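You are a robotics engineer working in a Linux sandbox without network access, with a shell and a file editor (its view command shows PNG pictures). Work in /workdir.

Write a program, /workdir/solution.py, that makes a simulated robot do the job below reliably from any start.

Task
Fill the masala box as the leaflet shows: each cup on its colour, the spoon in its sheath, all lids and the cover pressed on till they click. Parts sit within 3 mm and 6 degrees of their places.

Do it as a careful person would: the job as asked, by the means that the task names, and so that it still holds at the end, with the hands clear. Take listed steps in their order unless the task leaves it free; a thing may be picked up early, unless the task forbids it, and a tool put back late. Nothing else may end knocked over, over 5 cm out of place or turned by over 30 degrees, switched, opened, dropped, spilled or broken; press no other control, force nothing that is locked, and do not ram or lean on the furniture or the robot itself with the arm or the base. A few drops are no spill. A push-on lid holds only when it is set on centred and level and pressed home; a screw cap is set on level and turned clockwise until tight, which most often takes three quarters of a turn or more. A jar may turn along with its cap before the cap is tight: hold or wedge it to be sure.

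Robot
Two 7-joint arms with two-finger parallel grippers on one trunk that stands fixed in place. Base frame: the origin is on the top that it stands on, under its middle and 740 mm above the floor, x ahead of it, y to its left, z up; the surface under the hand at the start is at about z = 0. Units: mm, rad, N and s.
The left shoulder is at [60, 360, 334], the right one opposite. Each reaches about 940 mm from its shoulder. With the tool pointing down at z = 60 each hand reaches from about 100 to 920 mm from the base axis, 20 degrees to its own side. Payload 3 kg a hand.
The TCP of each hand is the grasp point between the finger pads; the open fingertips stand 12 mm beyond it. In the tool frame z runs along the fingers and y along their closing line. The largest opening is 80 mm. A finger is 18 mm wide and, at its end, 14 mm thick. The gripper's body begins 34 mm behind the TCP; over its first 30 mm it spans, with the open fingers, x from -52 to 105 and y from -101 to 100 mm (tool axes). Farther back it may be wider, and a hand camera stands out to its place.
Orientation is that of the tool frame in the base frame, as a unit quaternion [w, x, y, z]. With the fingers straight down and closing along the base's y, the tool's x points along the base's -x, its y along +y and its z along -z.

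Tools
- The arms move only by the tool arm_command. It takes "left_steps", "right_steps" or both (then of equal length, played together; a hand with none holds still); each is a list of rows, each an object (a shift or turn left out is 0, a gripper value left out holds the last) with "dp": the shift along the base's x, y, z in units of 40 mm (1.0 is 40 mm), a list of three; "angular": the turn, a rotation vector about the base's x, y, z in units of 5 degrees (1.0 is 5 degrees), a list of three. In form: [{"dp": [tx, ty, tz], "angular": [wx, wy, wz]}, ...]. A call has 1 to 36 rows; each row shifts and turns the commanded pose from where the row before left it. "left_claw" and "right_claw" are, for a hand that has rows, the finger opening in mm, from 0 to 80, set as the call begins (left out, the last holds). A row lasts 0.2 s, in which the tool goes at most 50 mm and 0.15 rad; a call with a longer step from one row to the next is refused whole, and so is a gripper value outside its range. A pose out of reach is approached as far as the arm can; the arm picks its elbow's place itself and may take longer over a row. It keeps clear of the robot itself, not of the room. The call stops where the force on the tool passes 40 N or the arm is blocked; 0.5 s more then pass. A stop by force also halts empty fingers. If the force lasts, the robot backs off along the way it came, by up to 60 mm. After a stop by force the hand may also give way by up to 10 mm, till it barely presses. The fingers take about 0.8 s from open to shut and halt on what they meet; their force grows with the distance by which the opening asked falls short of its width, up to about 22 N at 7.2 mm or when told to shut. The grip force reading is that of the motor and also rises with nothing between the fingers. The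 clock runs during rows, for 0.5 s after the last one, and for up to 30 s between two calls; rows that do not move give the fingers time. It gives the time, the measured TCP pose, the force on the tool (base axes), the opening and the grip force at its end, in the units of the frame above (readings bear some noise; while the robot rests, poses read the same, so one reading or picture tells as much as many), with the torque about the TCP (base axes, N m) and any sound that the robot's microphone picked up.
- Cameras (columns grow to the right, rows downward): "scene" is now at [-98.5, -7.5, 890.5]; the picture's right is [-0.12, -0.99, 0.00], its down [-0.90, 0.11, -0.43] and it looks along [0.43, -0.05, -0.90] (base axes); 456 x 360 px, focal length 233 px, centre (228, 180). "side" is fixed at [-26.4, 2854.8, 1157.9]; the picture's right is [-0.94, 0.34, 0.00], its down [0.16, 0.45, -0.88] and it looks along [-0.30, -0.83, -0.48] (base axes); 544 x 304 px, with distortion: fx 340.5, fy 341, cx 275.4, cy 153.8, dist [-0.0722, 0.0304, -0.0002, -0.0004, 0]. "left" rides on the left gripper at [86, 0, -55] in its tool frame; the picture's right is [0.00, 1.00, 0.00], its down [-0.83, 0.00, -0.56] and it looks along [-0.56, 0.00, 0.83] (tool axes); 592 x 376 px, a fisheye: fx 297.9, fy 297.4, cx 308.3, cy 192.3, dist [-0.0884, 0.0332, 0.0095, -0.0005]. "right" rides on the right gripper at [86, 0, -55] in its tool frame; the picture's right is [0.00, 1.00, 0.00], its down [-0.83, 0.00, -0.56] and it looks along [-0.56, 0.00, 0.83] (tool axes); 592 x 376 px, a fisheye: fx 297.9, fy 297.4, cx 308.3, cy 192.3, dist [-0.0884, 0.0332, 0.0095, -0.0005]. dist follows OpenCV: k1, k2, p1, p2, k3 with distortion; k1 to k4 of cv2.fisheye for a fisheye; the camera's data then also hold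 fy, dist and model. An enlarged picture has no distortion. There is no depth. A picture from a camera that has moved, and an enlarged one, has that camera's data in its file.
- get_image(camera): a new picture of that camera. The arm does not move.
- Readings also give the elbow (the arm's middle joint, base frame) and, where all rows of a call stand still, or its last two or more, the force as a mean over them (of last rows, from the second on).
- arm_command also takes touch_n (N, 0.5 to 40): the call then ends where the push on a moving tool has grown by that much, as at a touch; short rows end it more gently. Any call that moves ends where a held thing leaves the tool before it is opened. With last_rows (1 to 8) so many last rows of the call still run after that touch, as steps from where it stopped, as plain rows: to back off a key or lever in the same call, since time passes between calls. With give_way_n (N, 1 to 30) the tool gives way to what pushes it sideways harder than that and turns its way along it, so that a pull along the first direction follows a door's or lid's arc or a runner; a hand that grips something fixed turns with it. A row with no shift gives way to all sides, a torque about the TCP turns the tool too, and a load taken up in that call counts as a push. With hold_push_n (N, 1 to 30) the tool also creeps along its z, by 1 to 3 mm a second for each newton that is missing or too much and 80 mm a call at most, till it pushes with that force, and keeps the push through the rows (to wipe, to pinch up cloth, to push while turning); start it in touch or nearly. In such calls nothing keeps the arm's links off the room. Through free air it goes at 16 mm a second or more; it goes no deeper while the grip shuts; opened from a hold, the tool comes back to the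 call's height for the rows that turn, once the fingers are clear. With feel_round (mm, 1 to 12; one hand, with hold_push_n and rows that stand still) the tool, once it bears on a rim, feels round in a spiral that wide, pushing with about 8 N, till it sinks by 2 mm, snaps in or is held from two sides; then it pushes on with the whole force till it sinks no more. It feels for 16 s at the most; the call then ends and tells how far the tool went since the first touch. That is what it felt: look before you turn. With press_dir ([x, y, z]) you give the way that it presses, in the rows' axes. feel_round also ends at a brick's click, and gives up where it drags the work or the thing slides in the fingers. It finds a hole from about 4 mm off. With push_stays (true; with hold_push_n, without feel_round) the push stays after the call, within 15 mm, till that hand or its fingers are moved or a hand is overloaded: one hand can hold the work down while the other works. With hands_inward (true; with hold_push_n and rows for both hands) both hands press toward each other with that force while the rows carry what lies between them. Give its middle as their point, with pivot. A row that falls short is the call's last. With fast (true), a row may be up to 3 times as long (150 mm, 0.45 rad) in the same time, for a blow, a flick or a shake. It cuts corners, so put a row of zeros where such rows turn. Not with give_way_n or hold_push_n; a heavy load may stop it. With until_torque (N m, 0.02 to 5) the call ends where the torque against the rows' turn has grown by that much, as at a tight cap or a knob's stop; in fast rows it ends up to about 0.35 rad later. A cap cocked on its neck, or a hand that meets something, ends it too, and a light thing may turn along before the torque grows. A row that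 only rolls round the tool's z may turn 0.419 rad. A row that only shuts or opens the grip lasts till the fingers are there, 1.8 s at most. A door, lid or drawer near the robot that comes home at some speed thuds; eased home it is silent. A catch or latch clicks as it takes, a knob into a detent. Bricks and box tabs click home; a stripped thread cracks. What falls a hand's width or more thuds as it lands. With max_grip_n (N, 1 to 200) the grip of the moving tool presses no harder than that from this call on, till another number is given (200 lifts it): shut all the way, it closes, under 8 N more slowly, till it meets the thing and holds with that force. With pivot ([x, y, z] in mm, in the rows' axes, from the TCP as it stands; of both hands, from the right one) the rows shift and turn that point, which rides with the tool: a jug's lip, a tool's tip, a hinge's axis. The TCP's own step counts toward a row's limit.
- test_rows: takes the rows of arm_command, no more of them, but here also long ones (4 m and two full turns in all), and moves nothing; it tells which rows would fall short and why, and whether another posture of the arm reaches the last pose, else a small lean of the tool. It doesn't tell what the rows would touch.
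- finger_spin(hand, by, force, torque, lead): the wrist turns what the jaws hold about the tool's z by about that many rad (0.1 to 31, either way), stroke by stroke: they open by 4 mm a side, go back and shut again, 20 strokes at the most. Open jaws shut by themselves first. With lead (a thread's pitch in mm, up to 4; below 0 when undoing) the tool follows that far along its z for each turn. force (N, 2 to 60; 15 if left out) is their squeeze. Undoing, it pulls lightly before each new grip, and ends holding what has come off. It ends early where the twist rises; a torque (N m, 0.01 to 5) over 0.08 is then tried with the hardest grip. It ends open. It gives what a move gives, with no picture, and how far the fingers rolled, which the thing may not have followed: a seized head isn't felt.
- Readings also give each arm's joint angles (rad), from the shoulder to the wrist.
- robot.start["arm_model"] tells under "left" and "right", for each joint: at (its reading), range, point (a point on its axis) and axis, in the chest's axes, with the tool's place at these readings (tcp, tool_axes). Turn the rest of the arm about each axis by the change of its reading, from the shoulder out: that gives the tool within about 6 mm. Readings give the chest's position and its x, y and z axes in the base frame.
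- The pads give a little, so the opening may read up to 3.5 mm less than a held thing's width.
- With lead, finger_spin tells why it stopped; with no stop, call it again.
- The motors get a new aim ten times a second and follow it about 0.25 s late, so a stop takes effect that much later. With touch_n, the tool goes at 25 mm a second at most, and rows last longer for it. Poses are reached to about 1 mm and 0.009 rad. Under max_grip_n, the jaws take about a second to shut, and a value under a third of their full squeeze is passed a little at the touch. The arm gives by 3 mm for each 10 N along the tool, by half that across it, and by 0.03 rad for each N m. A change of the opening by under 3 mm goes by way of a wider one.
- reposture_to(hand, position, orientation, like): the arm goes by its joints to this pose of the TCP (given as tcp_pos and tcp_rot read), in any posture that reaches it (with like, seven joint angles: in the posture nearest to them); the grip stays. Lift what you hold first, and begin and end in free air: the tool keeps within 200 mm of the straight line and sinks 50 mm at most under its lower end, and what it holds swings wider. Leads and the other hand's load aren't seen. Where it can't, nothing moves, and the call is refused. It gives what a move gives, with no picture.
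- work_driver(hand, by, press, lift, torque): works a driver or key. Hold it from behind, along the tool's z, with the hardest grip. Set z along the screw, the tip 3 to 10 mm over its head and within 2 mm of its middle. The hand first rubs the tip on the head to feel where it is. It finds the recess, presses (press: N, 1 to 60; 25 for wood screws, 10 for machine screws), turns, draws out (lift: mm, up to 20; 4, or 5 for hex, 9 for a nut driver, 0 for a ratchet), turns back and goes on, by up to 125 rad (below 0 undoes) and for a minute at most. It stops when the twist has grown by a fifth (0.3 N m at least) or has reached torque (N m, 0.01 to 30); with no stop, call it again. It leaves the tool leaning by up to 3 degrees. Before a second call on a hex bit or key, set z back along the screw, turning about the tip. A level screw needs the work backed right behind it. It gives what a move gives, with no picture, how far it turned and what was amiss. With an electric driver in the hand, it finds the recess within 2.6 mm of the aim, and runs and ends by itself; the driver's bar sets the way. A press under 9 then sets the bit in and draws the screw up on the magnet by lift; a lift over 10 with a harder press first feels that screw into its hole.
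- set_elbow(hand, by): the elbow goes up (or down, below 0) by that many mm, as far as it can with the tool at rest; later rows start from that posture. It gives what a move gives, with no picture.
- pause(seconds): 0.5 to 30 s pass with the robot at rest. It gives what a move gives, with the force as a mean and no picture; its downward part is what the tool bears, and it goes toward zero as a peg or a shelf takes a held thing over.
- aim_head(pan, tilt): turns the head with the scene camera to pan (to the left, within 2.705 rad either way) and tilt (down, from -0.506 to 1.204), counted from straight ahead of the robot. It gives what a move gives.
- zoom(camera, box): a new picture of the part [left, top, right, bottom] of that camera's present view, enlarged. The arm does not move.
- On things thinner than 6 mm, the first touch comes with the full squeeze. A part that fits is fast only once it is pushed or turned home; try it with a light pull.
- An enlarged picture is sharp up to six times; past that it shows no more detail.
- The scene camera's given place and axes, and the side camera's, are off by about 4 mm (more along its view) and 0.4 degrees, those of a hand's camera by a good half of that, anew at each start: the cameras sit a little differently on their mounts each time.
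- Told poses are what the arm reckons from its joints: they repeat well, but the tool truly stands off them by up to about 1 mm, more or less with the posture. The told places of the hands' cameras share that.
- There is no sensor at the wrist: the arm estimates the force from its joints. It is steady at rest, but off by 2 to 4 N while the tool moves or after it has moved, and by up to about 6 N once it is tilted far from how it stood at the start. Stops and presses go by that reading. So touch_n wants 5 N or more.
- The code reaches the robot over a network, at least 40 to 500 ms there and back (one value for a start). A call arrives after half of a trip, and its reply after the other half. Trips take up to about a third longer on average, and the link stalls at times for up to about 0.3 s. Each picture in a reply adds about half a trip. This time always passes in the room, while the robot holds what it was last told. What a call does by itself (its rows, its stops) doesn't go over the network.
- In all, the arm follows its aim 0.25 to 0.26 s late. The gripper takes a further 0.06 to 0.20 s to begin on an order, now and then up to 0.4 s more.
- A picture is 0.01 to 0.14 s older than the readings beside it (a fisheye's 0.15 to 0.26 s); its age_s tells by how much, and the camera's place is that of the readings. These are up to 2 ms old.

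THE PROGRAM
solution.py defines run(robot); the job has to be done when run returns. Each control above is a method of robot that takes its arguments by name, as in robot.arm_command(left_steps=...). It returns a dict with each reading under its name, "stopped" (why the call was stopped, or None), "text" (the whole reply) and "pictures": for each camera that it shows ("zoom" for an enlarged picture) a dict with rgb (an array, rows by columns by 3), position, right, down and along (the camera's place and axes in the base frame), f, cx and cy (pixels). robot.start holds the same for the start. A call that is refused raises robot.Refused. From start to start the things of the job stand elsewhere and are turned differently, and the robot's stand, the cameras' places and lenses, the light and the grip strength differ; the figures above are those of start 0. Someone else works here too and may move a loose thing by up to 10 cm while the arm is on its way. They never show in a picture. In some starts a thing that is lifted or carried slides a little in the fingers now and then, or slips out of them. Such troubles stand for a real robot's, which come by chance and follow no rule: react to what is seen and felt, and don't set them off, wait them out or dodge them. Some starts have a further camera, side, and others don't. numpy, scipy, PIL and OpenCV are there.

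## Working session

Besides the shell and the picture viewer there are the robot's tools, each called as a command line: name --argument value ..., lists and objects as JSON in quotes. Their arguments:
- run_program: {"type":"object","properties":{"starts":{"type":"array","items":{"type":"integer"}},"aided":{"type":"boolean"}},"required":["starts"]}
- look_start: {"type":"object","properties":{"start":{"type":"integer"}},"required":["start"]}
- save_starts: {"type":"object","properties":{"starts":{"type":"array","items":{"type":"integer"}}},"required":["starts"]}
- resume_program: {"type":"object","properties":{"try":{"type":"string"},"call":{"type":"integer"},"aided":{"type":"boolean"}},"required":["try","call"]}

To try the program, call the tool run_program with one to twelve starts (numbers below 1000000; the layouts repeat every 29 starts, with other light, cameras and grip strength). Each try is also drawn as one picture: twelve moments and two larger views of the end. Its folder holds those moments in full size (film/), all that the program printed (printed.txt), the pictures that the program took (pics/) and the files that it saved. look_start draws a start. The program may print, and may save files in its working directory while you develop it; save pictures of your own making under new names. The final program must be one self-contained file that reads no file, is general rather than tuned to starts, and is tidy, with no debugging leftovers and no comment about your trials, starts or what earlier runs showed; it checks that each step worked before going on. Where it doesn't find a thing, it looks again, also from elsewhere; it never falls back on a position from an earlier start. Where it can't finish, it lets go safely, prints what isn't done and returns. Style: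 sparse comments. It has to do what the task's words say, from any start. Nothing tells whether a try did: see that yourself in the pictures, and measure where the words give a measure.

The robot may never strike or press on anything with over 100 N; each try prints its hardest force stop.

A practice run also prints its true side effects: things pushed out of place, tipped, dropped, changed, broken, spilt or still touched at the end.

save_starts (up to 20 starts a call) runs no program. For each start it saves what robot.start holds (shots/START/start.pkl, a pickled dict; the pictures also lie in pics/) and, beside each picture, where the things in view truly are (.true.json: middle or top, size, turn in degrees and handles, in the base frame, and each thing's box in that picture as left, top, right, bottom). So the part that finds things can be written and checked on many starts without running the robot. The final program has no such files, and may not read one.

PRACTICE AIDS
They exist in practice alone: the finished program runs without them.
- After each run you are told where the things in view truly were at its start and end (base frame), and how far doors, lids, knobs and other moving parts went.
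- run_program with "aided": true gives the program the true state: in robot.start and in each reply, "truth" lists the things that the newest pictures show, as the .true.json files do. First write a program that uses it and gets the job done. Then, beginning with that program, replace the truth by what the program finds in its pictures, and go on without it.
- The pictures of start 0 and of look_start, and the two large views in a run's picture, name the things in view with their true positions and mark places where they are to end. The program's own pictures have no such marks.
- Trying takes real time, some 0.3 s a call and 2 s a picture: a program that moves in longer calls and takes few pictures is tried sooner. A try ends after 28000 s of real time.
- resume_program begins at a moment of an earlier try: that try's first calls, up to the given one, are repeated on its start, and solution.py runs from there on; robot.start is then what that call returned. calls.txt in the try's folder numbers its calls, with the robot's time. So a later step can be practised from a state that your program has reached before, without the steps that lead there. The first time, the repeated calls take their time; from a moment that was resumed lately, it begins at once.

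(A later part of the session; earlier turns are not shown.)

```bash
cd /workdir; dev/build.sh; cat dev/src/00_head.py dev/src/10_view.py dev/src/20_world.py dev/src/22_fit.py
```

```text
1883 lines
"""Fills the masala box: spoon into its sheath, each cup capped and set on its colour, cover on.

Units are mm, rad and N, in the robot's base frame.
"""
from copy import copy
from dataclasses import dataclass, field, replace
from functools import partial
from itertools import islice, product

import cv2
import numpy as np
from scipy.optimize import linear_sum_assignment
from scipy.sparse.csgraph import dijkstra
from scipy.spatial.transform import Rotation

UP = np.array([0.0, 0.0, 1.0])
DOWN = np.diag([-1.0, 1.0, -1.0])
YAWS = np.radians(np.arange(-180, 180, 20))
RANDOM = np.random.default_rng(0)


class Trouble(Exception):
    """A step did not work; it may be tried again after a new look."""


class NoWay(Trouble):
    """An arm cannot get to where it is wanted."""


class Lost(Trouble):
    """It is not known where a thing is."""


class Slipped(Lost):
    """A thing has fallen out of the fingers."""


class Missing(Lost):
    """A look over the whole table did not show a thing."""


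# ---------------------------------------------------------------- geometry

def unit(v):
    return v / np.linalg.norm(v, axis=-1, keepdims=True)


def wrap(angle):
    return (angle + np.pi) % (2 * np.pi) - np.pi


def turn(vector):
    return Rotation.from_rotvec(vector).as_matrix()


def rot(axis, angle):
    """Rotation(s) about the x (0), y (1) or z (2) axis."""
    angle = np.asarray(angle, float)
    m = np.zeros(angle.shape + (3, 3))
    i, j = (axis + 1) % 3, (axis + 2) % 3
    m[..., axis, axis] = 1
    m[..., i, i] = m[..., j, j] = np.cos(angle)
    m[..., j, i] = np.sin(angle)
    m[..., i, j] = -np.sin(angle)
    return m


def between(a, b):
    return np.arccos(np.clip(np.sum(unit(a) * unit(b), -1), -1, 1))


def swing(a, b):
    """The smallest rotation that takes one direction to another."""
    about = np.cross(a, b)
    return turn(about / (np.linalg.norm(about) + 1e-12) * between(a, b))


def tool_down(yaw, pitch=0.0):
    """Fingers down; a pitch above 0 raises the camera and turns its view downward."""
    return rot(2, yaw) @ rot(1, pitch) @ DOWN


def apart(a, b):
    return np.linalg.norm((np.asarray(a) - b)[..., :2], axis=-1)


def place(points, origin, axes):
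    """Points of a body (k, 3) at one or many poses."""
    return origin[..., None, :] + points @ np.swapaxes(axes, -1, -2)


def ring(radius, height, count):
    a = np.arange(count) * 2 * np.pi / count
    return np.stack([radius * np.cos(a), radius * np.sin(a), np.full(count, float(height))], -1)


# ---------------------------------------------------------------- pictures

class Lens:
    """A camera at one place."""

    def __init__(self, picture, origin, axes):
        self.origin, self.axes = origin, axes
        self.size = np.array(picture["rgb"].shape[1::-1])
        self.focal = np.array([picture["f"], picture.get("fy", picture["f"])])
        self.centre = np.array([picture["cx"], picture["cy"]]) - 0.5
        self.fisheye = picture["dist"] if picture.get("model") == "fisheye" else None

    def project(self, points):
        local = (points - self.origin) @ self.axes
        across, depth = local[..., :2], local[..., 2:]
        if self.fisheye is None:
            return self.centre + self.focal * across / np.maximum(depth, 1)
        radius = np.linalg.norm(across, axis=-1, keepdims=True) + 1e-9
        angle = np.arctan2(radius, depth)
        return self.centre + self.focal * across / radius * angle * np.polyval([*self.fisheye[::-1], 1], angle ** 2)

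    def pixel(self, point):
        """The size of a pixel at this point."""
        return np.linalg.norm(point - self.origin) / self.focal[0]


class View(Lens):
    """A picture, its edges, and the part of it that is clear of the hand."""

    def __init__(self, picture, origin, axes):
        super().__init__(picture, origin, axes)
        self.rgb = picture["rgb"].astype(np.float32)
        self.clear = np.zeros(self.rgb.shape[:2], np.float32)
        self.clear[3:-3, 3:-3] = 1
        if self.fisheye is not None:
            rows, columns = np.indices(self.clear.shape)
            self.clear[np.hypot(columns - self.centre[0], rows - self.centre[1]) > 0.93 * self.focal[0]] = 0
        self.fields = {}

    def without(self, bodies):
        """The same view, less what these convex bodies hide."""
        view = copy(self)
        view.clear = self.clear.copy()
        for points in bodies:
            ahead = points[between(points - self.origin, self.axes[:, 2]) < 1.3]
            if len(ahead) > 2:
                cv2.fillConvexPoly(view.clear, cv2.convexHull(self.project(ahead).round().astype(np.int32)), 0)
        return view

    @staticmethod
    def sample(image, uv):
        if not uv.size:
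            return np.zeros(uv.shape[:-1] + image.shape[2:], np.float32)
        flat = uv.reshape(-1, 2).astype(np.float32)
        grid = np.pad(flat, ((0, -len(flat) % 256), (0, 0))).reshape(-1, 256, 2)
        values = cv2.remap(image, grid, None, cv2.INTER_LINEAR).reshape(-1, *image.shape[2:])
        return values[:len(flat)].reshape(uv.shape[:-1] + image.shape[2:])

    def colour(self, points):
        return self.sample(self.rgb, self.project(points))

    def shows(self, points):
        return self.sample(self.clear, self.project(points)) > 0.99

    def field(self, blur):
        if blur not in self.fields:
            if 0 not in self.fields:
                self.fields[0] = edge_field(self.rgb)
            self.fields[blur] = widened(self.fields[0], blur)
        return self.fields[blur]


def edge_field(rgb):
    """Thin edges, each as its doubled direction; all that are plain to see count alike."""
    smooth = cv2.GaussianBlur(rgb, None, 0.8)
    gx, gy = (cv2.Sobel(smooth, cv2.CV_32F, *order) / 8 for order in ((1, 0), (0, 1)))
    doubled = np.sum((gx + 1j * gy) ** 2, -1)
    strength = np.abs(doubled)
    normal = np.exp(0.5j * np.angle(doubled))
    rows, columns = np.indices(strength.shape)
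    weight = strength / (strength + (0.025 * (smooth.mean(-1) + 40)) ** 2)
    for side in (1, -1):
        beside = np.dstack([columns + side * normal.real, rows + side * normal.imag]).astype(np.float32)
        weight[strength < cv2.remap(strength, beside, None, cv2.INTER_LINEAR)] = 0
    return np.dstack([weight * (normal ** 2).real, weight * (normal ** 2).imag]).astype(np.float32)


def widened(edges, blur):
    return cv2.GaussianBlur(edges, None, blur) * np.float32(2.5 * blur)


# ---------------------------------------------------------------- the things

# Radius and height of the cylinder round each kind of thing.
SIZE = {"cup": (26.5, 37), "lid": (29.5, 24), "capped": (29.5, 54), "box": (100.5, 66),
        "cover": (105, 36), "spoon": (9, 58), "holder": (9, 20), "spot": (0, 0)}
WORK_AREA = ((40, 800), (-940, 620))
FLOOR_STEP = 5.0
BOARD_TOP = 12.0
LID_ON_CUP = 30.0
COVER_ON_BOX = 57.0
# The leaflet's order and seats, in the box's axes: x points at the sheath.
SEATS = {spice: rot(2, np.radians(angle)) @ [radius, 0, 4] for spice, radius, angle in (
    ("salt", 0, 0), ("chilli", 64, 30), ("pepper", 64, -30), ("cardamom", 64, 90), ("turmeric", 64, -90),
    ("fenugreek", 64, -150), ("coriander", 64, 150))}
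SHEATH = np.array([85.8, 0.0, 4.0])
# Colours as log(red / green), log(green / blue), log(brightness).
SPICE_TINTS = {"salt": (0.03, 0.03, 5.3), "chilli": (1.12, 0.28, 4.9), "pepper": (0.1, 0.05, 3.6),
               "cardamom": (-0.18, 0.68, 4.75), "turmeric": (0.31, 1.75, 5.2), "fenugreek": (0.5, 0.96, 4.9),
               "coriander": (0.31, 0.48, 4.8)}
LEAFLET_HEIGHT = 265.0
LEAFLET_SLANT = 147.0
LEAFLET_NORMAL = unit(np.array([-LEAFLET_HEIGHT, 0.0, LEAFLET_SLANT]))


@dataclass(eq=False)
class Thing:
    """A round thing, told by the middle of its foot and its axes."""
    kind: str
    pos: np.ndarray
    axes: np.ndarray = field(default_factory=lambda: np.eye(3))
    spice: str = None
    score: float = 0.0
    tint: np.ndarray = None
    fallen: bool = False

    @property
    def axis(self):
        return self.axes[:, 2]

    def at(self, height):
        return self.pos + height * self.axis

    @property
    def tilt(self):
        return between(self.axis, UP)

    def carried(self, origin, axes):
        """A thing given in these axes, as the base sees it."""
        return replace(self, pos=origin + axes @ self.pos, axes=axes @ self.axes)

    def seen_from(self, origin, axes):
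        return replace(self, pos=(self.pos - origin) @ axes, axes=axes.T @ self.axes)

    def hull(self):
        radius, height = SIZE[self.kind]
        shoulder = height - {"lid": 14, "capped": 14, "cover": 24}.get(self.kind, 0)
        foot = 4.5 if self.kind == "spoon" else radius + 0.5
        return place(np.vstack([ring(foot, 0, 16), ring(radius + 0.5, shoulder, 16), ring(8, height, 8)]), self.pos, self.axes)

    def gap(self, points, slim=False):
        """The distance to the thing; what is slim may reach into the box."""
        radius, height = SIZE[self.kind]
        d = points - self.pos
        h = d @ self.axis
        side = np.sqrt(np.maximum(np.sum(d * d, -1) - h * h, 0)) - radius
        if self.kind == "box" and slim:
            side = np.abs(side + 1) - 1
        gap = np.hypot(np.maximum(side, 0), np.maximum(h - height, 0))
        return gap + np.minimum(np.maximum(side, h - height), 0)


@dataclass
class Room:
    """What the arms have to keep clear of."""
    things: list = field(default_factory=list)
    back_wall: float = 670.0
    right_wall: float = -670.0
    leaflet: tuple = (480.0, -500.0, 250.0)
    floor: np.ndarray = None

    def gap(self, points, skip=(), slim=False):
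        x, y, z = np.moveaxis(points, -1, 0)
        front, right, left = self.leaflet
        leaflet = np.max([(points - [front, 0, 0]) @ LEAFLET_NORMAL, right - y, y - left, z - LEAFLET_HEIGHT], 0)
        gap = np.min([leaflet, self.back_wall - x, y - self.right_wall], 0)
        low = z < 200
        for thing in self.things:
            if thing not in skip:
                gap[low] = np.minimum(gap[low], thing.gap(points[low], slim))
        return gap

    def leaflet_face(self):
        front, right, left = self.leaflet
        top = np.array([front + LEAFLET_SLANT, 0, LEAFLET_HEIGHT])
        return np.vstack([np.linspace([front, y, 0], top + [0, y, 0], 20) for y in np.linspace(right, left, 20)])

    def level(self, points):
        """The floor's height, smoothed across the edges of boards."""
        if self.floor is None:
            return BOARD_TOP
        cell = ((points[..., :2] - self.floor[0, 0, :2]) / FLOOR_STEP).astype(int)
        cell = np.clip(cell, 0, np.array(self.floor.shape[:2]) - 1)
        return self.floor[cell[..., 0], cell[..., 1], 2]

    def above_floor(self, points):
        """The height over the table where no board is near, else over a board."""
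        return points[..., 2] - np.minimum(3 * self.level(points), BOARD_TOP)

    def under(self, points):
        """The points of the table or boards under these."""
        return points * [1, 1, 0] + np.multiply.outer(self.level(points) > BOARD_TOP / 2, BOARD_TOP * UP)

    def all(self, kind):
        return [t for t in self.things if t.kind == kind]


# ---------------------------------------------------------------- fitting shapes to pictures

# A shape has rows of point, tangent, the normals of two faces that meet there (none: always seen), and girth.
TOP, OUT, UNDER, IN = np.radians([90, 0, -90, 180])


def circle(radius, height, count, *faces):
    out = ring(1, 0, count)
    normals = [np.cos(face) * out + np.sin(face) * UP for face in (2 * faces)[:2]] or [0 * out] * 2
    return np.hstack([ring(radius, height, count), np.cross(UP, out), *normals, np.zeros((count, 1))])


def flanks(radius, low, high, count):
    """The two sides of a cylinder, wherever the camera sees them."""
    return np.array([np.r_[height * UP, UP, np.zeros(6), side * radius]
                     for side in (1, -1) for height in np.linspace(low, high, count)])


def bowl_rim(count=64):
    """The upright oval of the spoon's bowl, which is open toward -x."""
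    c, s, _ = ring(1, 0, count).T
    return np.stack([0 * c - 2, 8.55 * c, 47 + 11.05 * s, 0 * c, -8.55 * s, 11.05 * c] + [0 * c] * 7, 1)


def raised(shape, offset):
    return shape + np.r_[offset, np.zeros(10)]


LID_TOP = np.vstack([circle(24.65, 10, 40, TOP), circle(28.67, 10, 24, TOP), circle(29.67, 8.6, 32, TOP, OUT),
                     circle(6.7, 23, 20, TOP, OUT)])
SHAPES = {
    "cup": np.vstack([circle(24.55, 37, 40), circle(26.42, 35.8, 40), circle(26.5, 26.4, 24, OUT),
                      circle(26.6, 11.5, 24, OUT), circle(24.6, 30, 20, IN)]),
    "lid": np.vstack([LID_TOP, circle(29.67, 0, 12, OUT), circle(26.9, 1.3, 8, IN)]),
    "capped": np.vstack([raised(LID_TOP, UP * LID_ON_CUP), circle(29.67, LID_ON_CUP, 12, OUT),
                         circle(26.6, 11.5, 24, OUT), circle(26.3, 0.7, 24, OUT, UNDER),
                         circle(26.6, 26.4, 24, -0.7), flanks(26.6, 2, 18, 5), flanks(6.6, 44, 51, 3)]),
    "cover": np.vstack([circle(93.7, 12, 72), circle(102.3, 12, 36), circle(104.5, 9.3, 60), circle(13, 33, 16)]),
    "rim": np.vstack([circle(98.5, 66, 48), circle(100, 66, 60)]),
    "disc": circle(25.2, 0, 24),
    "sheath": np.vstack([circle(5, 23, 12), circle(8.7, 23, 12)]),
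    "holder": np.vstack([circle(9, 20, 32), circle(6.1, 20, 16), circle(9, 0, 12, OUT)]),
    "bowl": bowl_rim(),
    "spoon": np.vstack([bowl_rim(), flanks(4, 1, 25, 13), circle(3.9, 0.3, 48, OUT)]),
}
ALL_ROUND = SHAPES | {
    "lid": np.vstack([SHAPES["lid"], circle(29.6, 0, 28, UNDER), circle(27.7, 0, 32, UNDER), circle(24.5, 8, 24, UNDER),
                      circle(6.7, 9, 10, UNDER), circle(4.7, 7, 10, UNDER)]),
    "capped": np.vstack([raised(LID_TOP, UP * LID_ON_CUP), circle(29.67, LID_ON_CUP, 16, OUT), circle(26.6, 26, 40, -0.3),
                         circle(26.6, 11, 40, OUT), circle(26.4, 2, 24, OUT, UNDER), circle(24.6, 0, 32, OUT, UNDER),
                         flanks(26.7, 3, 25, 8), flanks(29.67, 31, 38, 3), flanks(6.9, 44, 52, 4)]),
    "spoon": np.vstack([raised(bowl_rim(48), [1, 0, 0]), flanks(3.8, 1, 25, 13), flanks(2.7, 30.5, 31.5, 3),
                        circle(3.7, 0.3, 24, OUT)]),
}


def outline(view, shape, pos, axes):
    """A shape's points, their normals across the line of sight, and how well each faces the camera."""
    points, along, *faces = (shape[:, k:k + 3] @ np.swapaxes(axes, -1, -2) for k in (0, 3, 6, 9))
    points, girth = points + pos[..., None, :], shape[:, 12]
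    sight = unit(view.origin - points)
    across = np.cross(along, sight)
    facing = np.where(shape[:, 6:12].any(1), 6 * np.max(np.sum(sight * faces, -1), 0) - 0.6,
                      np.where(girth, 3 * np.linalg.norm(across, axis=-1) - 1, 1))
    return points + girth[:, None] * unit(across), unit(across), np.clip(facing, 0, 1)


def pull(view, points, across, blur):
    """For each point: how well it lies on an edge, how far off that edge is, and whether it is in view."""
    uv = view.project(points)
    step = view.project(points + across) - uv
    scale = np.linalg.norm(step, axis=-1)
    normal = step / scale[..., None]
    x, y = normal[..., 0], normal[..., 1]
    edge = view.sample(view.field(blur), uv + np.multiply.outer([-0.7 * blur, 0, 0.7 * blur], normal))
    behind, here, ahead = np.maximum(edge[..., 0] * (x * x - y * y) + edge[..., 1] * 2 * x * y, 0)
    offset = 2.4 * blur * (ahead - behind) / (behind + here + ahead + 0.05) / scale
    return np.minimum(here, 1), offset, view.sample(view.clear, uv)


def agreement(view, shape, thing, blur=1.0):
    """The share of a shape that lies on edges; it counts less when most of it is out of view."""
    points, across, seen = outline(view, shape, thing.pos, thing.axes)
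    match, _, clear = pull(view, points, across, blur)
    return np.sum(seen * clear * match, -1) / np.maximum(np.sum(seen * clear, -1), 0.4 * seen.sum(-1) + 1)


def fit(view, thing, leeway, shape=None, basis=np.eye(3), starts=40):
    """The best pose near a thing's. The leeway is three shifts and three turns along the basis."""
    shape = SHAPES[thing.kind] if shape is None else shape
    leeway, pixel = np.asarray(leeway, float), view.pixel(thing.pos)
    pivot = np.median(shape[:, 2])
    change = RANDOM.uniform(-0.8, 0.8, (starts, 6))
    change[::3, 3:5] = change[0] = 0
    coarse = int(np.clip(np.round(np.log2(leeway[:2].max() / pixel / 4)), 1, 4))
    for blur in 2.0 ** np.r_[coarse:0:-1, 1, 0]:
        for last in (False, False, False, True):
            axes = turn(change[:, 3:] * leeway[3:] @ basis.T) @ thing.axes
            middle = thing.at(pivot) + change[:, :3] * leeway[:3] @ basis.T
            points, across, seen = outline(view, shape, middle - pivot * axes[..., 2], axes)
            match, offset, clear = pull(view, points, across, blur)
            shown = seen * clear
            if last:
                break
            slope = np.concatenate([across @ basis, np.cross(points - middle[:, None], across) @ basis], -1) * leeway
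            weighted = np.swapaxes(slope * (shown * match)[..., None], 1, 2) / (blur * pixel) ** 2
            firmness = weighted @ slope + np.eye(6)
            change += np.linalg.solve(firmness, weighted @ offset[..., None] - change[..., None])[..., 0]
            change = np.clip(change, -1.2, 1.2)
        best = np.argsort(-np.sum(shown * (match - 0.3), 1))[:starts // 4]
        # Rims have several edges side by side: jolt the good poses by about that spacing.
        jolt = np.linalg.solve(np.swapaxes(np.linalg.cholesky(firmness[best]), 1, 2), RANDOM.normal(size=(len(best), 6, 3)))
        jolt *= 0.9 * np.sqrt(np.sum(shown * match, 1))[best, None, None] / (blur * pixel) / 2
        change = np.vstack([change[best], *(change[best] + np.moveaxis(np.clip(jolt, -0.7, 0.7), 2, 0))])
    found = replace(thing, pos=middle[best[0]] - pivot * axes[best[0], :, 2], axes=axes[best[0]])
    return replace(found, score=agreement(view, shape, found))
```

```bash
cd /workdir; cat dev/src/60_job.py
```

```text
# ---------------------------------------------------------------- keeping track of the things

SURVEY = {"left": ((500, 350), (250, 350), (250, 100), (500, 100)),
          "right": ((500, -150), (250, -150), (250, -400), (250, -620), (500, -620), (500, -400))}
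SURVEY_SHIFTS = ((0, 0), (90, 120), (-70, -90))
SMALL = ("cup", "lid", "capped")


class Lookout:
    """Finds and measures the things."""

    def __init__(self, robot):
        self.room = Room()
        self.rig = Rig(robot, self.room)
        self.eyes = Eyes(self.rig)
        self.seated, self.capped = [], []
        self.stowed = self.surveyed = self.all_seen = False

    def one(self, kind):
        things = self.room.all(kind)
        if not things:
            raise Missing(f"no {kind} is to be seen")
        return things[0]

    def cup(self, spice):
        for thing in self.room.things:
            if thing.spice == spice:
                return thing
        raise Missing(f"the {spice} cup is not to be seen")

    def sightings(self, arm, view, kinds, known=()):
        """(camera's place, thing) pairs from a wide view; small things not yet well known get an enlarged picture."""
        finders = {"box": partial(boxes, seated=self.seated), "cover": covers, "holder": holders}
        seen = [(view.origin, thing) for kind in kinds if kind in finders for thing in finders[kind](view)]
        small = [kind for kind in kinds if kind in SMALL]
        for thing in small_things(view, small) if small else ():
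            near = [t.score for _, t in known if t.kind in SMALL and apart(t.at(20), thing.at(20)) < 25]
            if max(near, default=0) < 0.7 and len(near) < 3:
                close = self.eyes.past_load(arm, self.eyes.close(arm, thing.hull()))
                thing = identify(close, thing, small)
                if thing.score > 0.48:
                    seen.append((close.origin, replace(thing, tint=filling(view, thing))))
        return seen

    def survey(self):
        """Looks over the whole table, and again from other places while something is missing."""
        left = [spice for spice in SEATS if spice not in self.seated]
        unlidded = [spice for spice in left if spice not in self.capped]
        wanted = {"box": 1, "cover": 1, "holder": int(not self.stowed), "cup": len(unlidded), "lid": len(unlidded),
                  "capped": len(left) - len(unlidded)}
        floor, seen = False, []
        for shift in SURVEY_SHIFTS:
            for arm in self.rig.arms:
                for aim in SURVEY[arm.name]:
                    try:
                        self.rig.go(arm, outlooks(np.r_[np.add(aim, shift), 0]))
                    except NoWay:
                        continue
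                    view = self.eyes.wide(arm)
                    floor = floor | floor_seen(view)
                    seen += self.sightings(arm, view, [kind for kind in wanted if wanted[kind]], seen)
            self.take_stock(seen, unlidded)
            map_room(floor, self.room)
            self.all_seen = all(len(self.room.all(kind)) >= count for kind, count in wanted.items())
            if self.all_seen:
                break
        self.surveyed = True

    def take_stock(self, seen, unlidded):
        def best(kinds, spacing):
            return best_of([pair for pair in seen if pair[1].kind in kinds], spacing)

        box, cover = best(["box"], 150)[:1], best(["cover"], 150)[:1]
        small = [t for t in best(SMALL, 40) if all(apart(t.pos, b.pos) > 110 for b in box)]
        cups = name_cups([t for t in small if t.kind == "cup"], unlidded)
        lids = [t for t in small if t.kind == "lid"][:len(unlidded)]
        capped = [replace(t, spice=spice) for t, spice in zip((t for t in small if t.kind == "capped"),
                                                              (s for s in self.capped if s not in self.seated))]
        things = box + cover + cups + lids + capped
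        holder = [h for h in best(["holder"], 30) if all(apart(h.pos, t.pos) > SIZE[t.kind][0] for t in things)][:1]
        self.room.things = things + (holder or self.room.all("holder"))
        if not self.stowed:
            self.room.things += [replace(h, kind="spoon") for h in self.room.all("holder")]

    def calibrate(self, arm):
        """Learns how the hand's camera is mounted by turning it over the box."""
        box, shots = self.one("box"), []
        self.rig.go(arm, poses_over(box))
        tcp, axes = self.rig.pose(arm)
        roll = self.rig.joints(arm)[6]
        for goal in np.clip(roll, arm.low[6] + 1.5, arm.high[6] - 1.5) + np.array([1.2, 0, -1.2]):
            turned = axes @ rot(2, (goal - roll) * arm.sign[6])
            self.rig.slide(arm, [(tcp, 25)], turned)
            shots.append((self.eyes.close(arm, box.hull()), self.rig.pose(arm)[1]))
        mount, found = mount_error(shots, fit_box(shots[1][0], box, (), [10, 10, 6, 0, 0, 0.1]))
        if found.score < 0.45:
            raise Lost("the box is not where it was seen")
        arm.mount, box.pos, box.axes = mount, found.pos, found.axes

    def measure(self, view, berth):
        """The thing that a berth is fixed to, if it is near where it is thought to be."""
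        thing = berth.on
        if thing.kind == "spot":
            points = thing.pos + np.vstack([ring(r, 0, 24) for r in (10, 22, 34)])
            points = points[view.shows(points)]
            return thing if np.sum(~np.any(floor_kinds(view.colour(points)), 0)) < 30 else None
        if thing.fallen:
            found = fit_fallen(view, thing, 4, 40)
            return found if found.score > 0.3 else None
        if thing.kind == "box":
            return measure_box(view, thing, self.seated, berth.offset)
        if thing.kind in ("holder", "spoon"):
            return measure_holder(view, thing)
        if thing.kind == "cup":
            found = fit(view, thing, [5, 5, 0.4 + 3 * thing.tilt, 0, 0, 0])
            return found if found.score > 0.45 and apart(found.pos, thing.pos) < 5 else None
        found = settle(view, thing, 10)
        return found if found.score > 0.52 else None

    def measure_load(self, arm, view):
        tcp, axes = self.rig.pose(arm)
        load = arm.load.carried(tcp, axes)
        leeway = np.array([3, 2, 1.5, 0.05, 0.1, 0.05] if load.kind == "spoon" else [4, 1.5, 4, 0.04, 0.2, 0.04])
        shape = (ALL_ROUND if load.fallen else SHAPES)[load.kind]
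        found = fit(view, load, leeway, shape, axes, 24)
        if found.score < 0.55:
            shifted = fit(view, load, 2.5 * leeway, shape, axes, 80)
            found = shifted if shifted.score > found.score + 0.1 else found
        if found.score < 0.3:
            raise Trouble(f"the {load.kind} does not sit well in the hand")
        arm.load = found.seen_from(tcp, axes)

    def sight(self, arm, berth):
        """Measures a berth, and the load with it, in one picture."""
        held = [arm.load.carried(*self.rig.pose(arm)).hull()] if arm.load else []
        view = self.eyes.close(arm, np.vstack([berth.outskirts(), *held]))
        if arm.load and grip_for(arm.load) is not HANDLE_GRIP:
            self.measure_load(arm, view)
        found = self.measure(self.eyes.past_load(arm, view), berth)
        if found:
            berth.on.pos, berth.on.axes = found.pos, found.axes
        return bool(found)

    def look_down(self, point, arm):
        """Brings this arm's camera over a point, or else the other's, from a new side each time; gives the arm."""
        for last in (False, True):
            try:
                self.rig.failed.append(self.rig.go(arm, outlooks(point * [1, 1, 0], 300)))
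                return arm
            except NoWay:
                if last:
                    raise
                arm = self.rig.other(arm)

    def search(self, arm, thing):
        """Looks round for a thing that is no longer where it was."""
        arm = self.look_down(thing.pos, arm)
        kinds = ["holder"] if thing.kind == "spoon" else ["cup", "lid"] if thing.kind in ("cup", "lid") else [thing.kind]
        known = [(None, replace(t, score=1)) for t in self.room.things if t is not thing and t.kind in SMALL]
        found = [t for _, t in self.sightings(arm, self.eyes.wide(arm), kinds, known)
                 if t.kind == thing.kind.replace("spoon", "holder") and apart(t.pos, thing.pos) < 150
                 and (t.kind != "cup" or tint_gap(t.tint, thing.spice) < 0.4)]
        if not found:
            raise Lost(f"the {thing.kind} is not where it was seen")
        best = max(found, key=lambda t: t.score)
        for moved in [thing] + (self.room.all("holder") if thing.kind == "spoon" else []):
            moved.pos, moved.axes = best.pos, best.axes

    def find_fallen(self, dropped, doubtful):
        """Looks under the place where a thing fell, at odd places round it and in the box."""
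        def worth(thing):
            doubts = sum(apart(thing.at(20), other.at(20)) < 25 for other in doubtful)
            return thing.score - apart(thing.pos, dropped.pos) / 3000 - 0.06 * doubts

        arm = self.look_down(dropped.pos, self.rig.handiest(outlooks(dropped.pos * [1, 1, 0], 300)))
        box, found = self.one("box"), []
        spots = [dropped.at(15), *odd_places(self.eyes.wide(arm), self.room, dropped.pos)]
        if apart(dropped.pos, box.pos) < 170:
            spots += list(place(np.array(list(SEATS.values())), box.pos, box.axes))
        for spot in map(self.room.under, spots):
            view = self.eyes.close(arm, spot + 20 * UP + ring(SIZE[dropped.kind][0] + 35, 0, 8))
            found += [thing for thing in any_way_up(unexplained(view, self.room), dropped.kind, spot)
                      if self.room.gap(thing.hull(), skip=self.room.things).mean() > 0]
            if any(worth(thing) > 0.54 for thing in found):
                break
        return max((thing for thing in found if thing.score > 0.33), key=worth, default=None)

    def stands_free(self, thing):
        return thing.tilt < 0.45 and thing.pos[2] < 20 and self.room.gap(thing.at(10)[None])[0] > SIZE[thing.kind][0]

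    def inspect(self, arm, cup):
        """Measures a cup aslant, as its tilt does not show from straight above."""
        for _ in range(4):
            outlook = self.rig.go(arm, slant_outlooks(cup))
            view = self.eyes.past_load(arm, self.eyes.close(arm, cup.hull()))
            found = max((settle(view, cup, leeway) for leeway in (5, 10)), key=lambda t: t.score)
            if found.score < 0.5 or tint_gap(filling(view, found), cup.spice) > 0.45:
                self.rig.failed.append(outlook)
                self.search(arm, cup)
                continue
            cup.pos, cup.axes, cup.score = found.pos, found.axes, found.score
            if between(view.origin - cup.pos, cup.axis) > 0.4:
                return
        raise Lost(f"the {cup.spice} cup cannot be made out")

    def sits(self, arm, thing, berth):
        """Looks whether what was let go sits in its place."""
        view = self.eyes.close(arm, np.vstack([thing.hull(), berth.on.hull()]))
        box = fit_box(view.without([thing.hull()]), berth.on, self.seated, [8, 8, 0.5, 0, 0, 0.15])
        if box.score > 0.3:
            berth.on.pos, berth.on.axes = box.pos, box.axes
        shape = raised(LID_TOP, LID_ON_CUP * UP) if thing.kind == "capped" else SHAPES["bowl"]
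        found = fit(view, replace(thing, pos=berth.foot), [5, 5, 0.3, 0.12, 0.12, 0.1], shape)
        thing.score = found.score
        return found.score > 0.35 and apart(found.at(40), berth.foot) < 4.5 and found.tilt < 0.1

    def free_spots(self, radius):
        """Flat, free places between the arms, the roomiest first."""
        points = self.room.floor
        size = int(2 * radius / FLOOR_STEP) + 1
        flat = np.abs(points - self.room.under(points))[..., 2] < 2
        points = self.room.under(points[cv2.erode(flat.astype(np.uint8), np.ones((size, size))) > 0])
        room = self.room.gap(points + 10 * UP) - radius
        worth = np.minimum(room, 70) - 0.25 * np.linalg.norm((points[:, :2] - [330, 0]) * [1, 0.6], axis=1)
        worth[(room < 15) | (apart(points, np.array([-10, 0, 0])) < 200) | (points[:, 1] > 420)] = -np.inf
        while np.isfinite(worth.max(initial=-np.inf)):
            spot = points[np.argmax(worth)]
            worth[apart(points, spot) < 50] = -np.inf
            yield Thing("spot", spot)


# ---------------------------------------------------------------- handling the things

TOUCH = 8.0


class Handler(Lookout):
    """Picks things up, sets them down and presses them on."""

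    taken_from = None

    def pick_berth(self, thing):
        if thing.kind == "cover":
            return Berth(thing, back=(0, 0, -105))
        if any(apart(box.pos, thing.pos) < 100 for box in self.room.all("box")):
            return Berth(thing, lift=82, back=(-28, 0, -25))
        return Berth(thing)

    def effort(self, arm, hold, berth):
        found = berth.suits(hold) and self.rig.postures(arm, berth.ways(hold), grip_for(hold)[0], berth.skip, 0, 1)
        return found[0][0] if found else np.inf

    def choose(self, things, onward, awkward=False):
        """The easiest arm, hold and thing; onward(arm, hold) tells the effort of what follows."""
        best = (np.inf, None, None, None)
        for hold, cost in holds(things[0].kind, awkward):
            for arm in self.rig.arms:
                rest = cost + onward(arm, hold) if cost < best[0] else np.inf
                for thing in things:
                    if rest < best[0]:
                        total = rest + self.effort(arm, hold, self.pick_berth(thing))
                        best = min(best, (total, arm, hold, thing), key=lambda option: option[0])
        return best[1:]

    def hover(self, arm, berth, hold=None):
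        """Goes over a berth and looks; gives the way in."""
        for _ in range(5):
            planned = self.rig.go(arm, berth.ways(hold or arm.load), berth.skip)
            if not self.sight(arm, berth):
                if berth.on.kind == "spot" or berth.on.fallen:
                    raise NoWay(f"the {berth.on.kind} is not as it seemed")
                self.rig.failed.append(planned)
                (self.inspect if berth.on.kind == "cup" else self.search)(arm, berth.on)
                continue
            way = berth.way(hold or arm.load, planned.axes)
            if np.linalg.norm(way.end - planned.end) < 15 and np.abs(way.axes - planned.axes).max() < 0.25:
                if self.rig.hand_gap(way.end, way.axes, arm.opening, None, berth.skip)[0] > 0 and self.rig.reaches(arm, way):
                    return way
                self.rig.failed.append(way)
        raise Trouble(f"no way in to the {berth.on.kind} was found")

    def lower(self, arm, way, beyond):
        """Goes through the gate and on until it touches; tells how far short of the end that is."""
        axis = unit(way.gate - way.end)
        if self.rig.slide(arm, [(way.gate, 15)], way.axes):
            self.rig.failed.append(way)
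            raise Trouble(f"the {arm.name} hand was stopped on its way in")
        self.rig.slide(arm, [(way.gate, 5), (way.end + 10 * axis, 5), (way.end - beyond * axis, 2)], way.axes, touch_n=TOUCH)
        return (self.rig.pose(arm)[0] - way.end) @ axis

    def rise(self, arm, way):
        self.rig.slide(arm, [(self.rig.pose(arm)[0] + way.gate - way.end, 10), (way.start, 20)])

    def pick(self, arm, hold, thing):
        opening, width, force = grip_for(hold)
        if abs(arm.opening - opening) > 2:
            self.rig.grip(arm, opening)
        for _ in range(3):
            way = self.hover(arm, self.pick_berth(thing), hold)
            if self.lower(arm, way, 0) > 2.5:
                self.rig.failed.append(way)
            elif abs(self.rig.grip(arm, 0, force) - width) < 2.5:
                self.room.things.remove(thing)
                self.taken_from = self.taken_from if thing.fallen else replace(thing, kind="spot")
                arm.load = squared(thing.seen_from(*self.rig.pose(arm)))
                return self.rise(arm, way)
            else:
                self.rig.grip(arm, opening)
            self.rise(arm, way)
        raise Trouble(f"the {thing.kind} was missed")

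    def release(self, arm, way):
        thing, arm.load = arm.load.carried(*self.rig.pose(arm)), None
        self.rig.grip(arm, np.clip(arm.opening + 10, 26, 80))
        self.rise(arm, way)
        return thing

    def spoon_berths(self, arm):
        """The holder; for a spoon that is held by its handle also free places where it can be taken at a slant."""
        holder, lay = self.one("holder"), grip_for(arm.load) is HANDLE_GRIP
        for yaw in YAWS[np.argsort(np.abs(YAWS))]:
            yield Berth(replace(holder, axes=rot(2, yaw)), 12 * UP * lay, 32, pitches=(-50, 66))
        for spot, axes in product(islice(self.free_spots(33), 4 * lay), rot(2, YAWS) @ rot(1, -np.pi / 2)):
            bed = Berth(Thing("spot", spot.pos + 4 * UP - 29 * axes[:, 2], axes, fallen=True))
            if min(self.effort(arm, hold, bed) for hold, cost in holds("spoon", True) if not cost) < 5:
                yield bed

    def put_down(self, arm):
        kind = arm.load.kind
        if kind == "spoon":
            berths = self.spoon_berths(arm)
        elif kind == "cover":
            berths = [Berth(self.taken_from)]
        else:
            berths = (Berth(spot, lift=40, back=(-20, 0, -55)) for spot in self.free_spots(SIZE[kind][0] + 3))
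        for berth in islice((berth for berth in berths if self.effort(arm, arm.load, berth) < 8), 6):
            try:
                way = self.hover(arm, berth)
            except NoWay:
                continue
            if self.lower(arm, way, BOARD_TOP + 2) < (3 if berth.on.kind == "holder" else BOARD_TOP + 3):
                thing = self.release(arm, way)
                self.rig.dropped = thing if thing.fallen and thing.tilt > 0.2 else None
                return self.room.things.append(thing)
            self.rise(arm, way)
        raise NoWay(f"there is no place to put the {kind} down")

    def fetch(self, things, onward):
        """Picks up one of the things in a hold that suits what follows, by way of a free spot if need be."""
        kind = things[0].kind
        for _ in range(3):
            arm, hold, thing = self.choose(things, onward)
            if arm:
                self.pick(arm, hold, thing)
                return arm
            self.shift(things)
            things = self.room.all(kind)[-1:]
        raise NoWay(f"the {kind} cannot be taken to its place")

    def shift(self, things):
        """Moves one of the things to a place that is easier to reach."""
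        for awkward in (False, True):
            arm, hold, thing = self.choose(things, lambda arm, hold: 0, awkward)
            if arm:
                self.pick(arm, hold, thing)
                return self.put_down(arm)
        raise NoWay(f"the {things[0].kind} is out of reach")

    def stand_up(self, thing):
        """Moves a fallen thing to a free place; where it is hemmed in, its nearest neighbour instead."""
        if any(self.choose([thing], lambda arm, hold: 0, awkward)[0] for awkward in (False, True)):
            return self.shift([thing])
        near = [t for t in self.room.things if t.kind in ("cup", "lid") and not t.fallen and apart(t.pos, thing.at(20)) < 130]
        if not near or thing.score < 0.4:
            raise NoWay(f"the {thing.kind} is out of reach")
        self.shift([min(near, key=lambda t: apart(t.pos, thing.at(20)))])
        self.rig.dropped = self.rig.dropped or thing

    def retrieve(self):
        """Looks for what was dropped and, unless it stands free, stands it up in a free place."""
        box, tried, self.surveyed = self.one("box"), [], False
        inside = [Thing("capped", SEATS[spice]) for spice in self.seated] + [Thing("spoon", SHEATH)] * self.stowed
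        self.room.things += [thing.carried(box.pos, box.axes) for thing in inside]
        for _ in range(8):
            self.room.things = [thing for thing in self.room.things if not thing.fallen]
            try:
                thing = self.find_fallen(self.rig.dropped, tried)
                if thing and self.stands_free(thing):
                    break
                if thing:
                    self.room.things.append(thing)
                    tried.append(thing)
                    self.stand_up(thing)
            except Trouble as trouble:
                print(f"picking up what fell: {trouble}")
                self.clear_hands()
            if not self.rig.dropped:
                break
        self.rig.dropped = None

    def press_on(self, arm, berth, force):
        """Sets the held lid or cover on and presses till it clicks."""
        self.rig.clicked = False
        for _ in range(3):
            way = self.hover(arm, berth)
            short = self.lower(arm, way, 4)
            if not self.rig.clicked and self.rig.state["stopped"] and short < 5:
                self.rig.slide(arm, [(way.end - (3 + 0.3 * force) * berth.on.axis, 1.5)], way.axes, touch_n=force)
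            if self.rig.clicked:
                return way
            self.rise(arm, way)
            if berth.on.kind == "cup":
                self.inspect(arm, berth.on)
        raise Trouble(f"the {arm.load.kind} did not click")

    def set_in(self, arm, berth):
        """Lowers the load into its seat or sheath and lets go."""
        for _ in range(4):
            way = self.hover(arm, berth)
            short = self.lower(arm, way, 1.5)
            for options in ({}, {"feel_round": 3}):
                if 2.5 < short < (8 if arm.load.kind == "capped" else 21):
                    self.rig.stay(arm, 6, hold_push_n=6, press_dir=[0, 0, -1], **options)
                    short = self.rig.pose(arm)[0][2] - way.end[2]
            if short < 2.5:
                return self.release(arm, way)
            self.rise(arm, way)
        raise Trouble(f"the {arm.load.kind} did not go into its place")

    def leave(self, arm, thing, berth):
        """Makes sure that what was let go is in its place."""
        if not self.sits(arm, thing, berth):
            self.rig.go(arm, outlooks(berth.on.pos, 250))
            if not self.sits(arm, thing, berth):
                self.rig.dropped = thing
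                raise Lost(f"the {thing.kind} does not sit in its place")

    def clear_hands(self):
        for arm in self.rig.arms:
            tcp, axes = self.rig.pose(arm)
            if arm.load is None and arm.opening < 20:
                self.rig.grip(arm, 26)
            if tcp[2] < 140:
                self.rig.slide(arm, [(tcp + 25 * UP, 10), (np.r_[tcp[:2], 150], 20)])
            if arm.load:
                self.put_down(arm)

    def let_go(self):
        """Sets whatever is still held down right where it is."""
        for arm in self.rig.arms:
            if arm.load:
                tcp, axes = self.rig.pose(arm)
                end = tcp - arm.load.carried(tcp, axes).pos[2] * UP
                way = Approach(axes, tcp, end + 90 * UP, end)
                self.lower(arm, way, 2)
                self.release(arm, way)


# ---------------------------------------------------------------- the job

class Job(Handler):
    def prepare(self):
        for arm in self.rig.arms:
            try:
                if arm.mount is None:
                    self.calibrate(arm)
            except NoWay as trouble:
                print(f"the {arm.name} camera's mount is taken as told: {trouble}")
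        # What was missed may show now that the mounts are known.
        self.surveyed = self.all_seen

    def stow_spoon(self):
        berth = Berth(self.one("box"), SHEATH, 32)
        try:
            arm = self.fetch([self.one("spoon")], partial(self.effort, berth=berth))
        except Trouble:
            # A spoon that is not in its holder may lie beside it.
            self.rig.dropped = self.rig.dropped or replace(self.one("holder"), kind="spoon")
            raise
        try:
            spoon = self.set_in(arm, berth)
        except Slipped:
            if apart(self.rig.dropped.pos, berth.foot) > 4:
                raise
            spoon, self.rig.dropped = self.rig.dropped, None
            self.clear_hands()
        self.leave(arm, spoon, berth)
        self.stowed = True

    def fill(self, spice):
        seat = Berth(self.one("box"), SEATS[spice], 82, (-28, 0, -25), (-20, 35))
        arm = None if spice in self.capped else self.cap(spice, seat)
        arm = arm or self.fetch([self.cup(spice)], partial(self.effort, berth=seat))
        self.leave(arm, self.set_in(arm, seat), seat)
        self.seated.append(spice)

    def cap(self, spice, seat):
        """Presses a lid on the cup; gives the arm if it can go on to the seat with the same hold."""
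        def berth():
            return Berth(self.cup(spice), LID_ON_CUP * UP, back=(-8, 0, -70), pitches=(-5, 55))

        def onward(arm, hold):
            effort = self.effort(arm, hold, berth())
            as_cup = replace(hold, kind="capped", pos=hold.at(-LID_ON_CUP))
            return effort + (effort < np.inf and min(self.effort(arm, as_cup, seat), 4))

        self.one("lid")
        self.inspect(self.rig.handiest(slant_outlooks(self.cup(spice))), self.cup(spice))
        if all(self.effort(arm, hold, berth()) == np.inf for hold, _ in holds("lid") for arm in self.rig.arms):
            self.shift([self.cup(spice)])
        arm = self.fetch(self.room.all("lid"), onward)
        try:
            way = self.press_on(arm, berth(), 13)
        finally:
            # A lid that slips just over its cup may click on by itself.
            if self.rig.clicked:
                self.capped.append(spice)
                self.room.things.remove(self.cup(spice))
                self.rig.dropped = None
        arm.load = replace(arm.load, kind="capped", pos=arm.load.at(-LID_ON_CUP), spice=spice)
        self.rise(arm, way)
        if self.effort(arm, arm.load, seat) < 6:
            return arm
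        self.put_down(arm)

    def close(self):
        berth = Berth(self.one("box"), COVER_ON_BOX * UP, 30, (0, 0, -60), (-5, 20))
        arm = self.fetch([self.one("cover")], partial(self.effort, berth=berth))
        try:
            self.release(arm, self.press_on(arm, berth, 18))
        except Slipped:
            if not self.rig.clicked:
                raise

    def attempt(self, name, step):
        """Runs a step, again and again after clearing the hands and looking anew."""
        missing = 0
        for tries in range(10):
            try:
                if tries:
                    self.clear_hands()
                if self.rig.dropped:
                    self.retrieve()
                if not self.surveyed:
                    self.survey()
                step()
                return True
            except Trouble as trouble:
                print(f"{name}: {trouble}")
                self.surveyed &= not isinstance(trouble, Lost) and tries == 0
                missing += isinstance(trouble, Missing)
                if missing > 1:
                    break
        return False

    def finish(self):
        for move in (self.clear_hands, self.let_go, *(partial(self.rig.park, arm) for arm in self.rig.arms)):
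            try:
                move()
            except Trouble as trouble:
                print(f"while clearing the hands: {trouble}")


def run(robot):
    job = Job(robot)
    steps = [("cameras checked", job.prepare), ("spoon in its sheath", job.stow_spoon),
             *((f"{spice} cup capped and seated", partial(job.fill, spice)) for spice in SEATS),
             ("cover pressed on", job.close)]
    while steps and job.attempt(*steps[0]):
        steps.pop(0)
    job.finish()
    print("Not done: " + "; ".join(name for name, _ in steps) if steps else "The masala box is filled and closed.")
```

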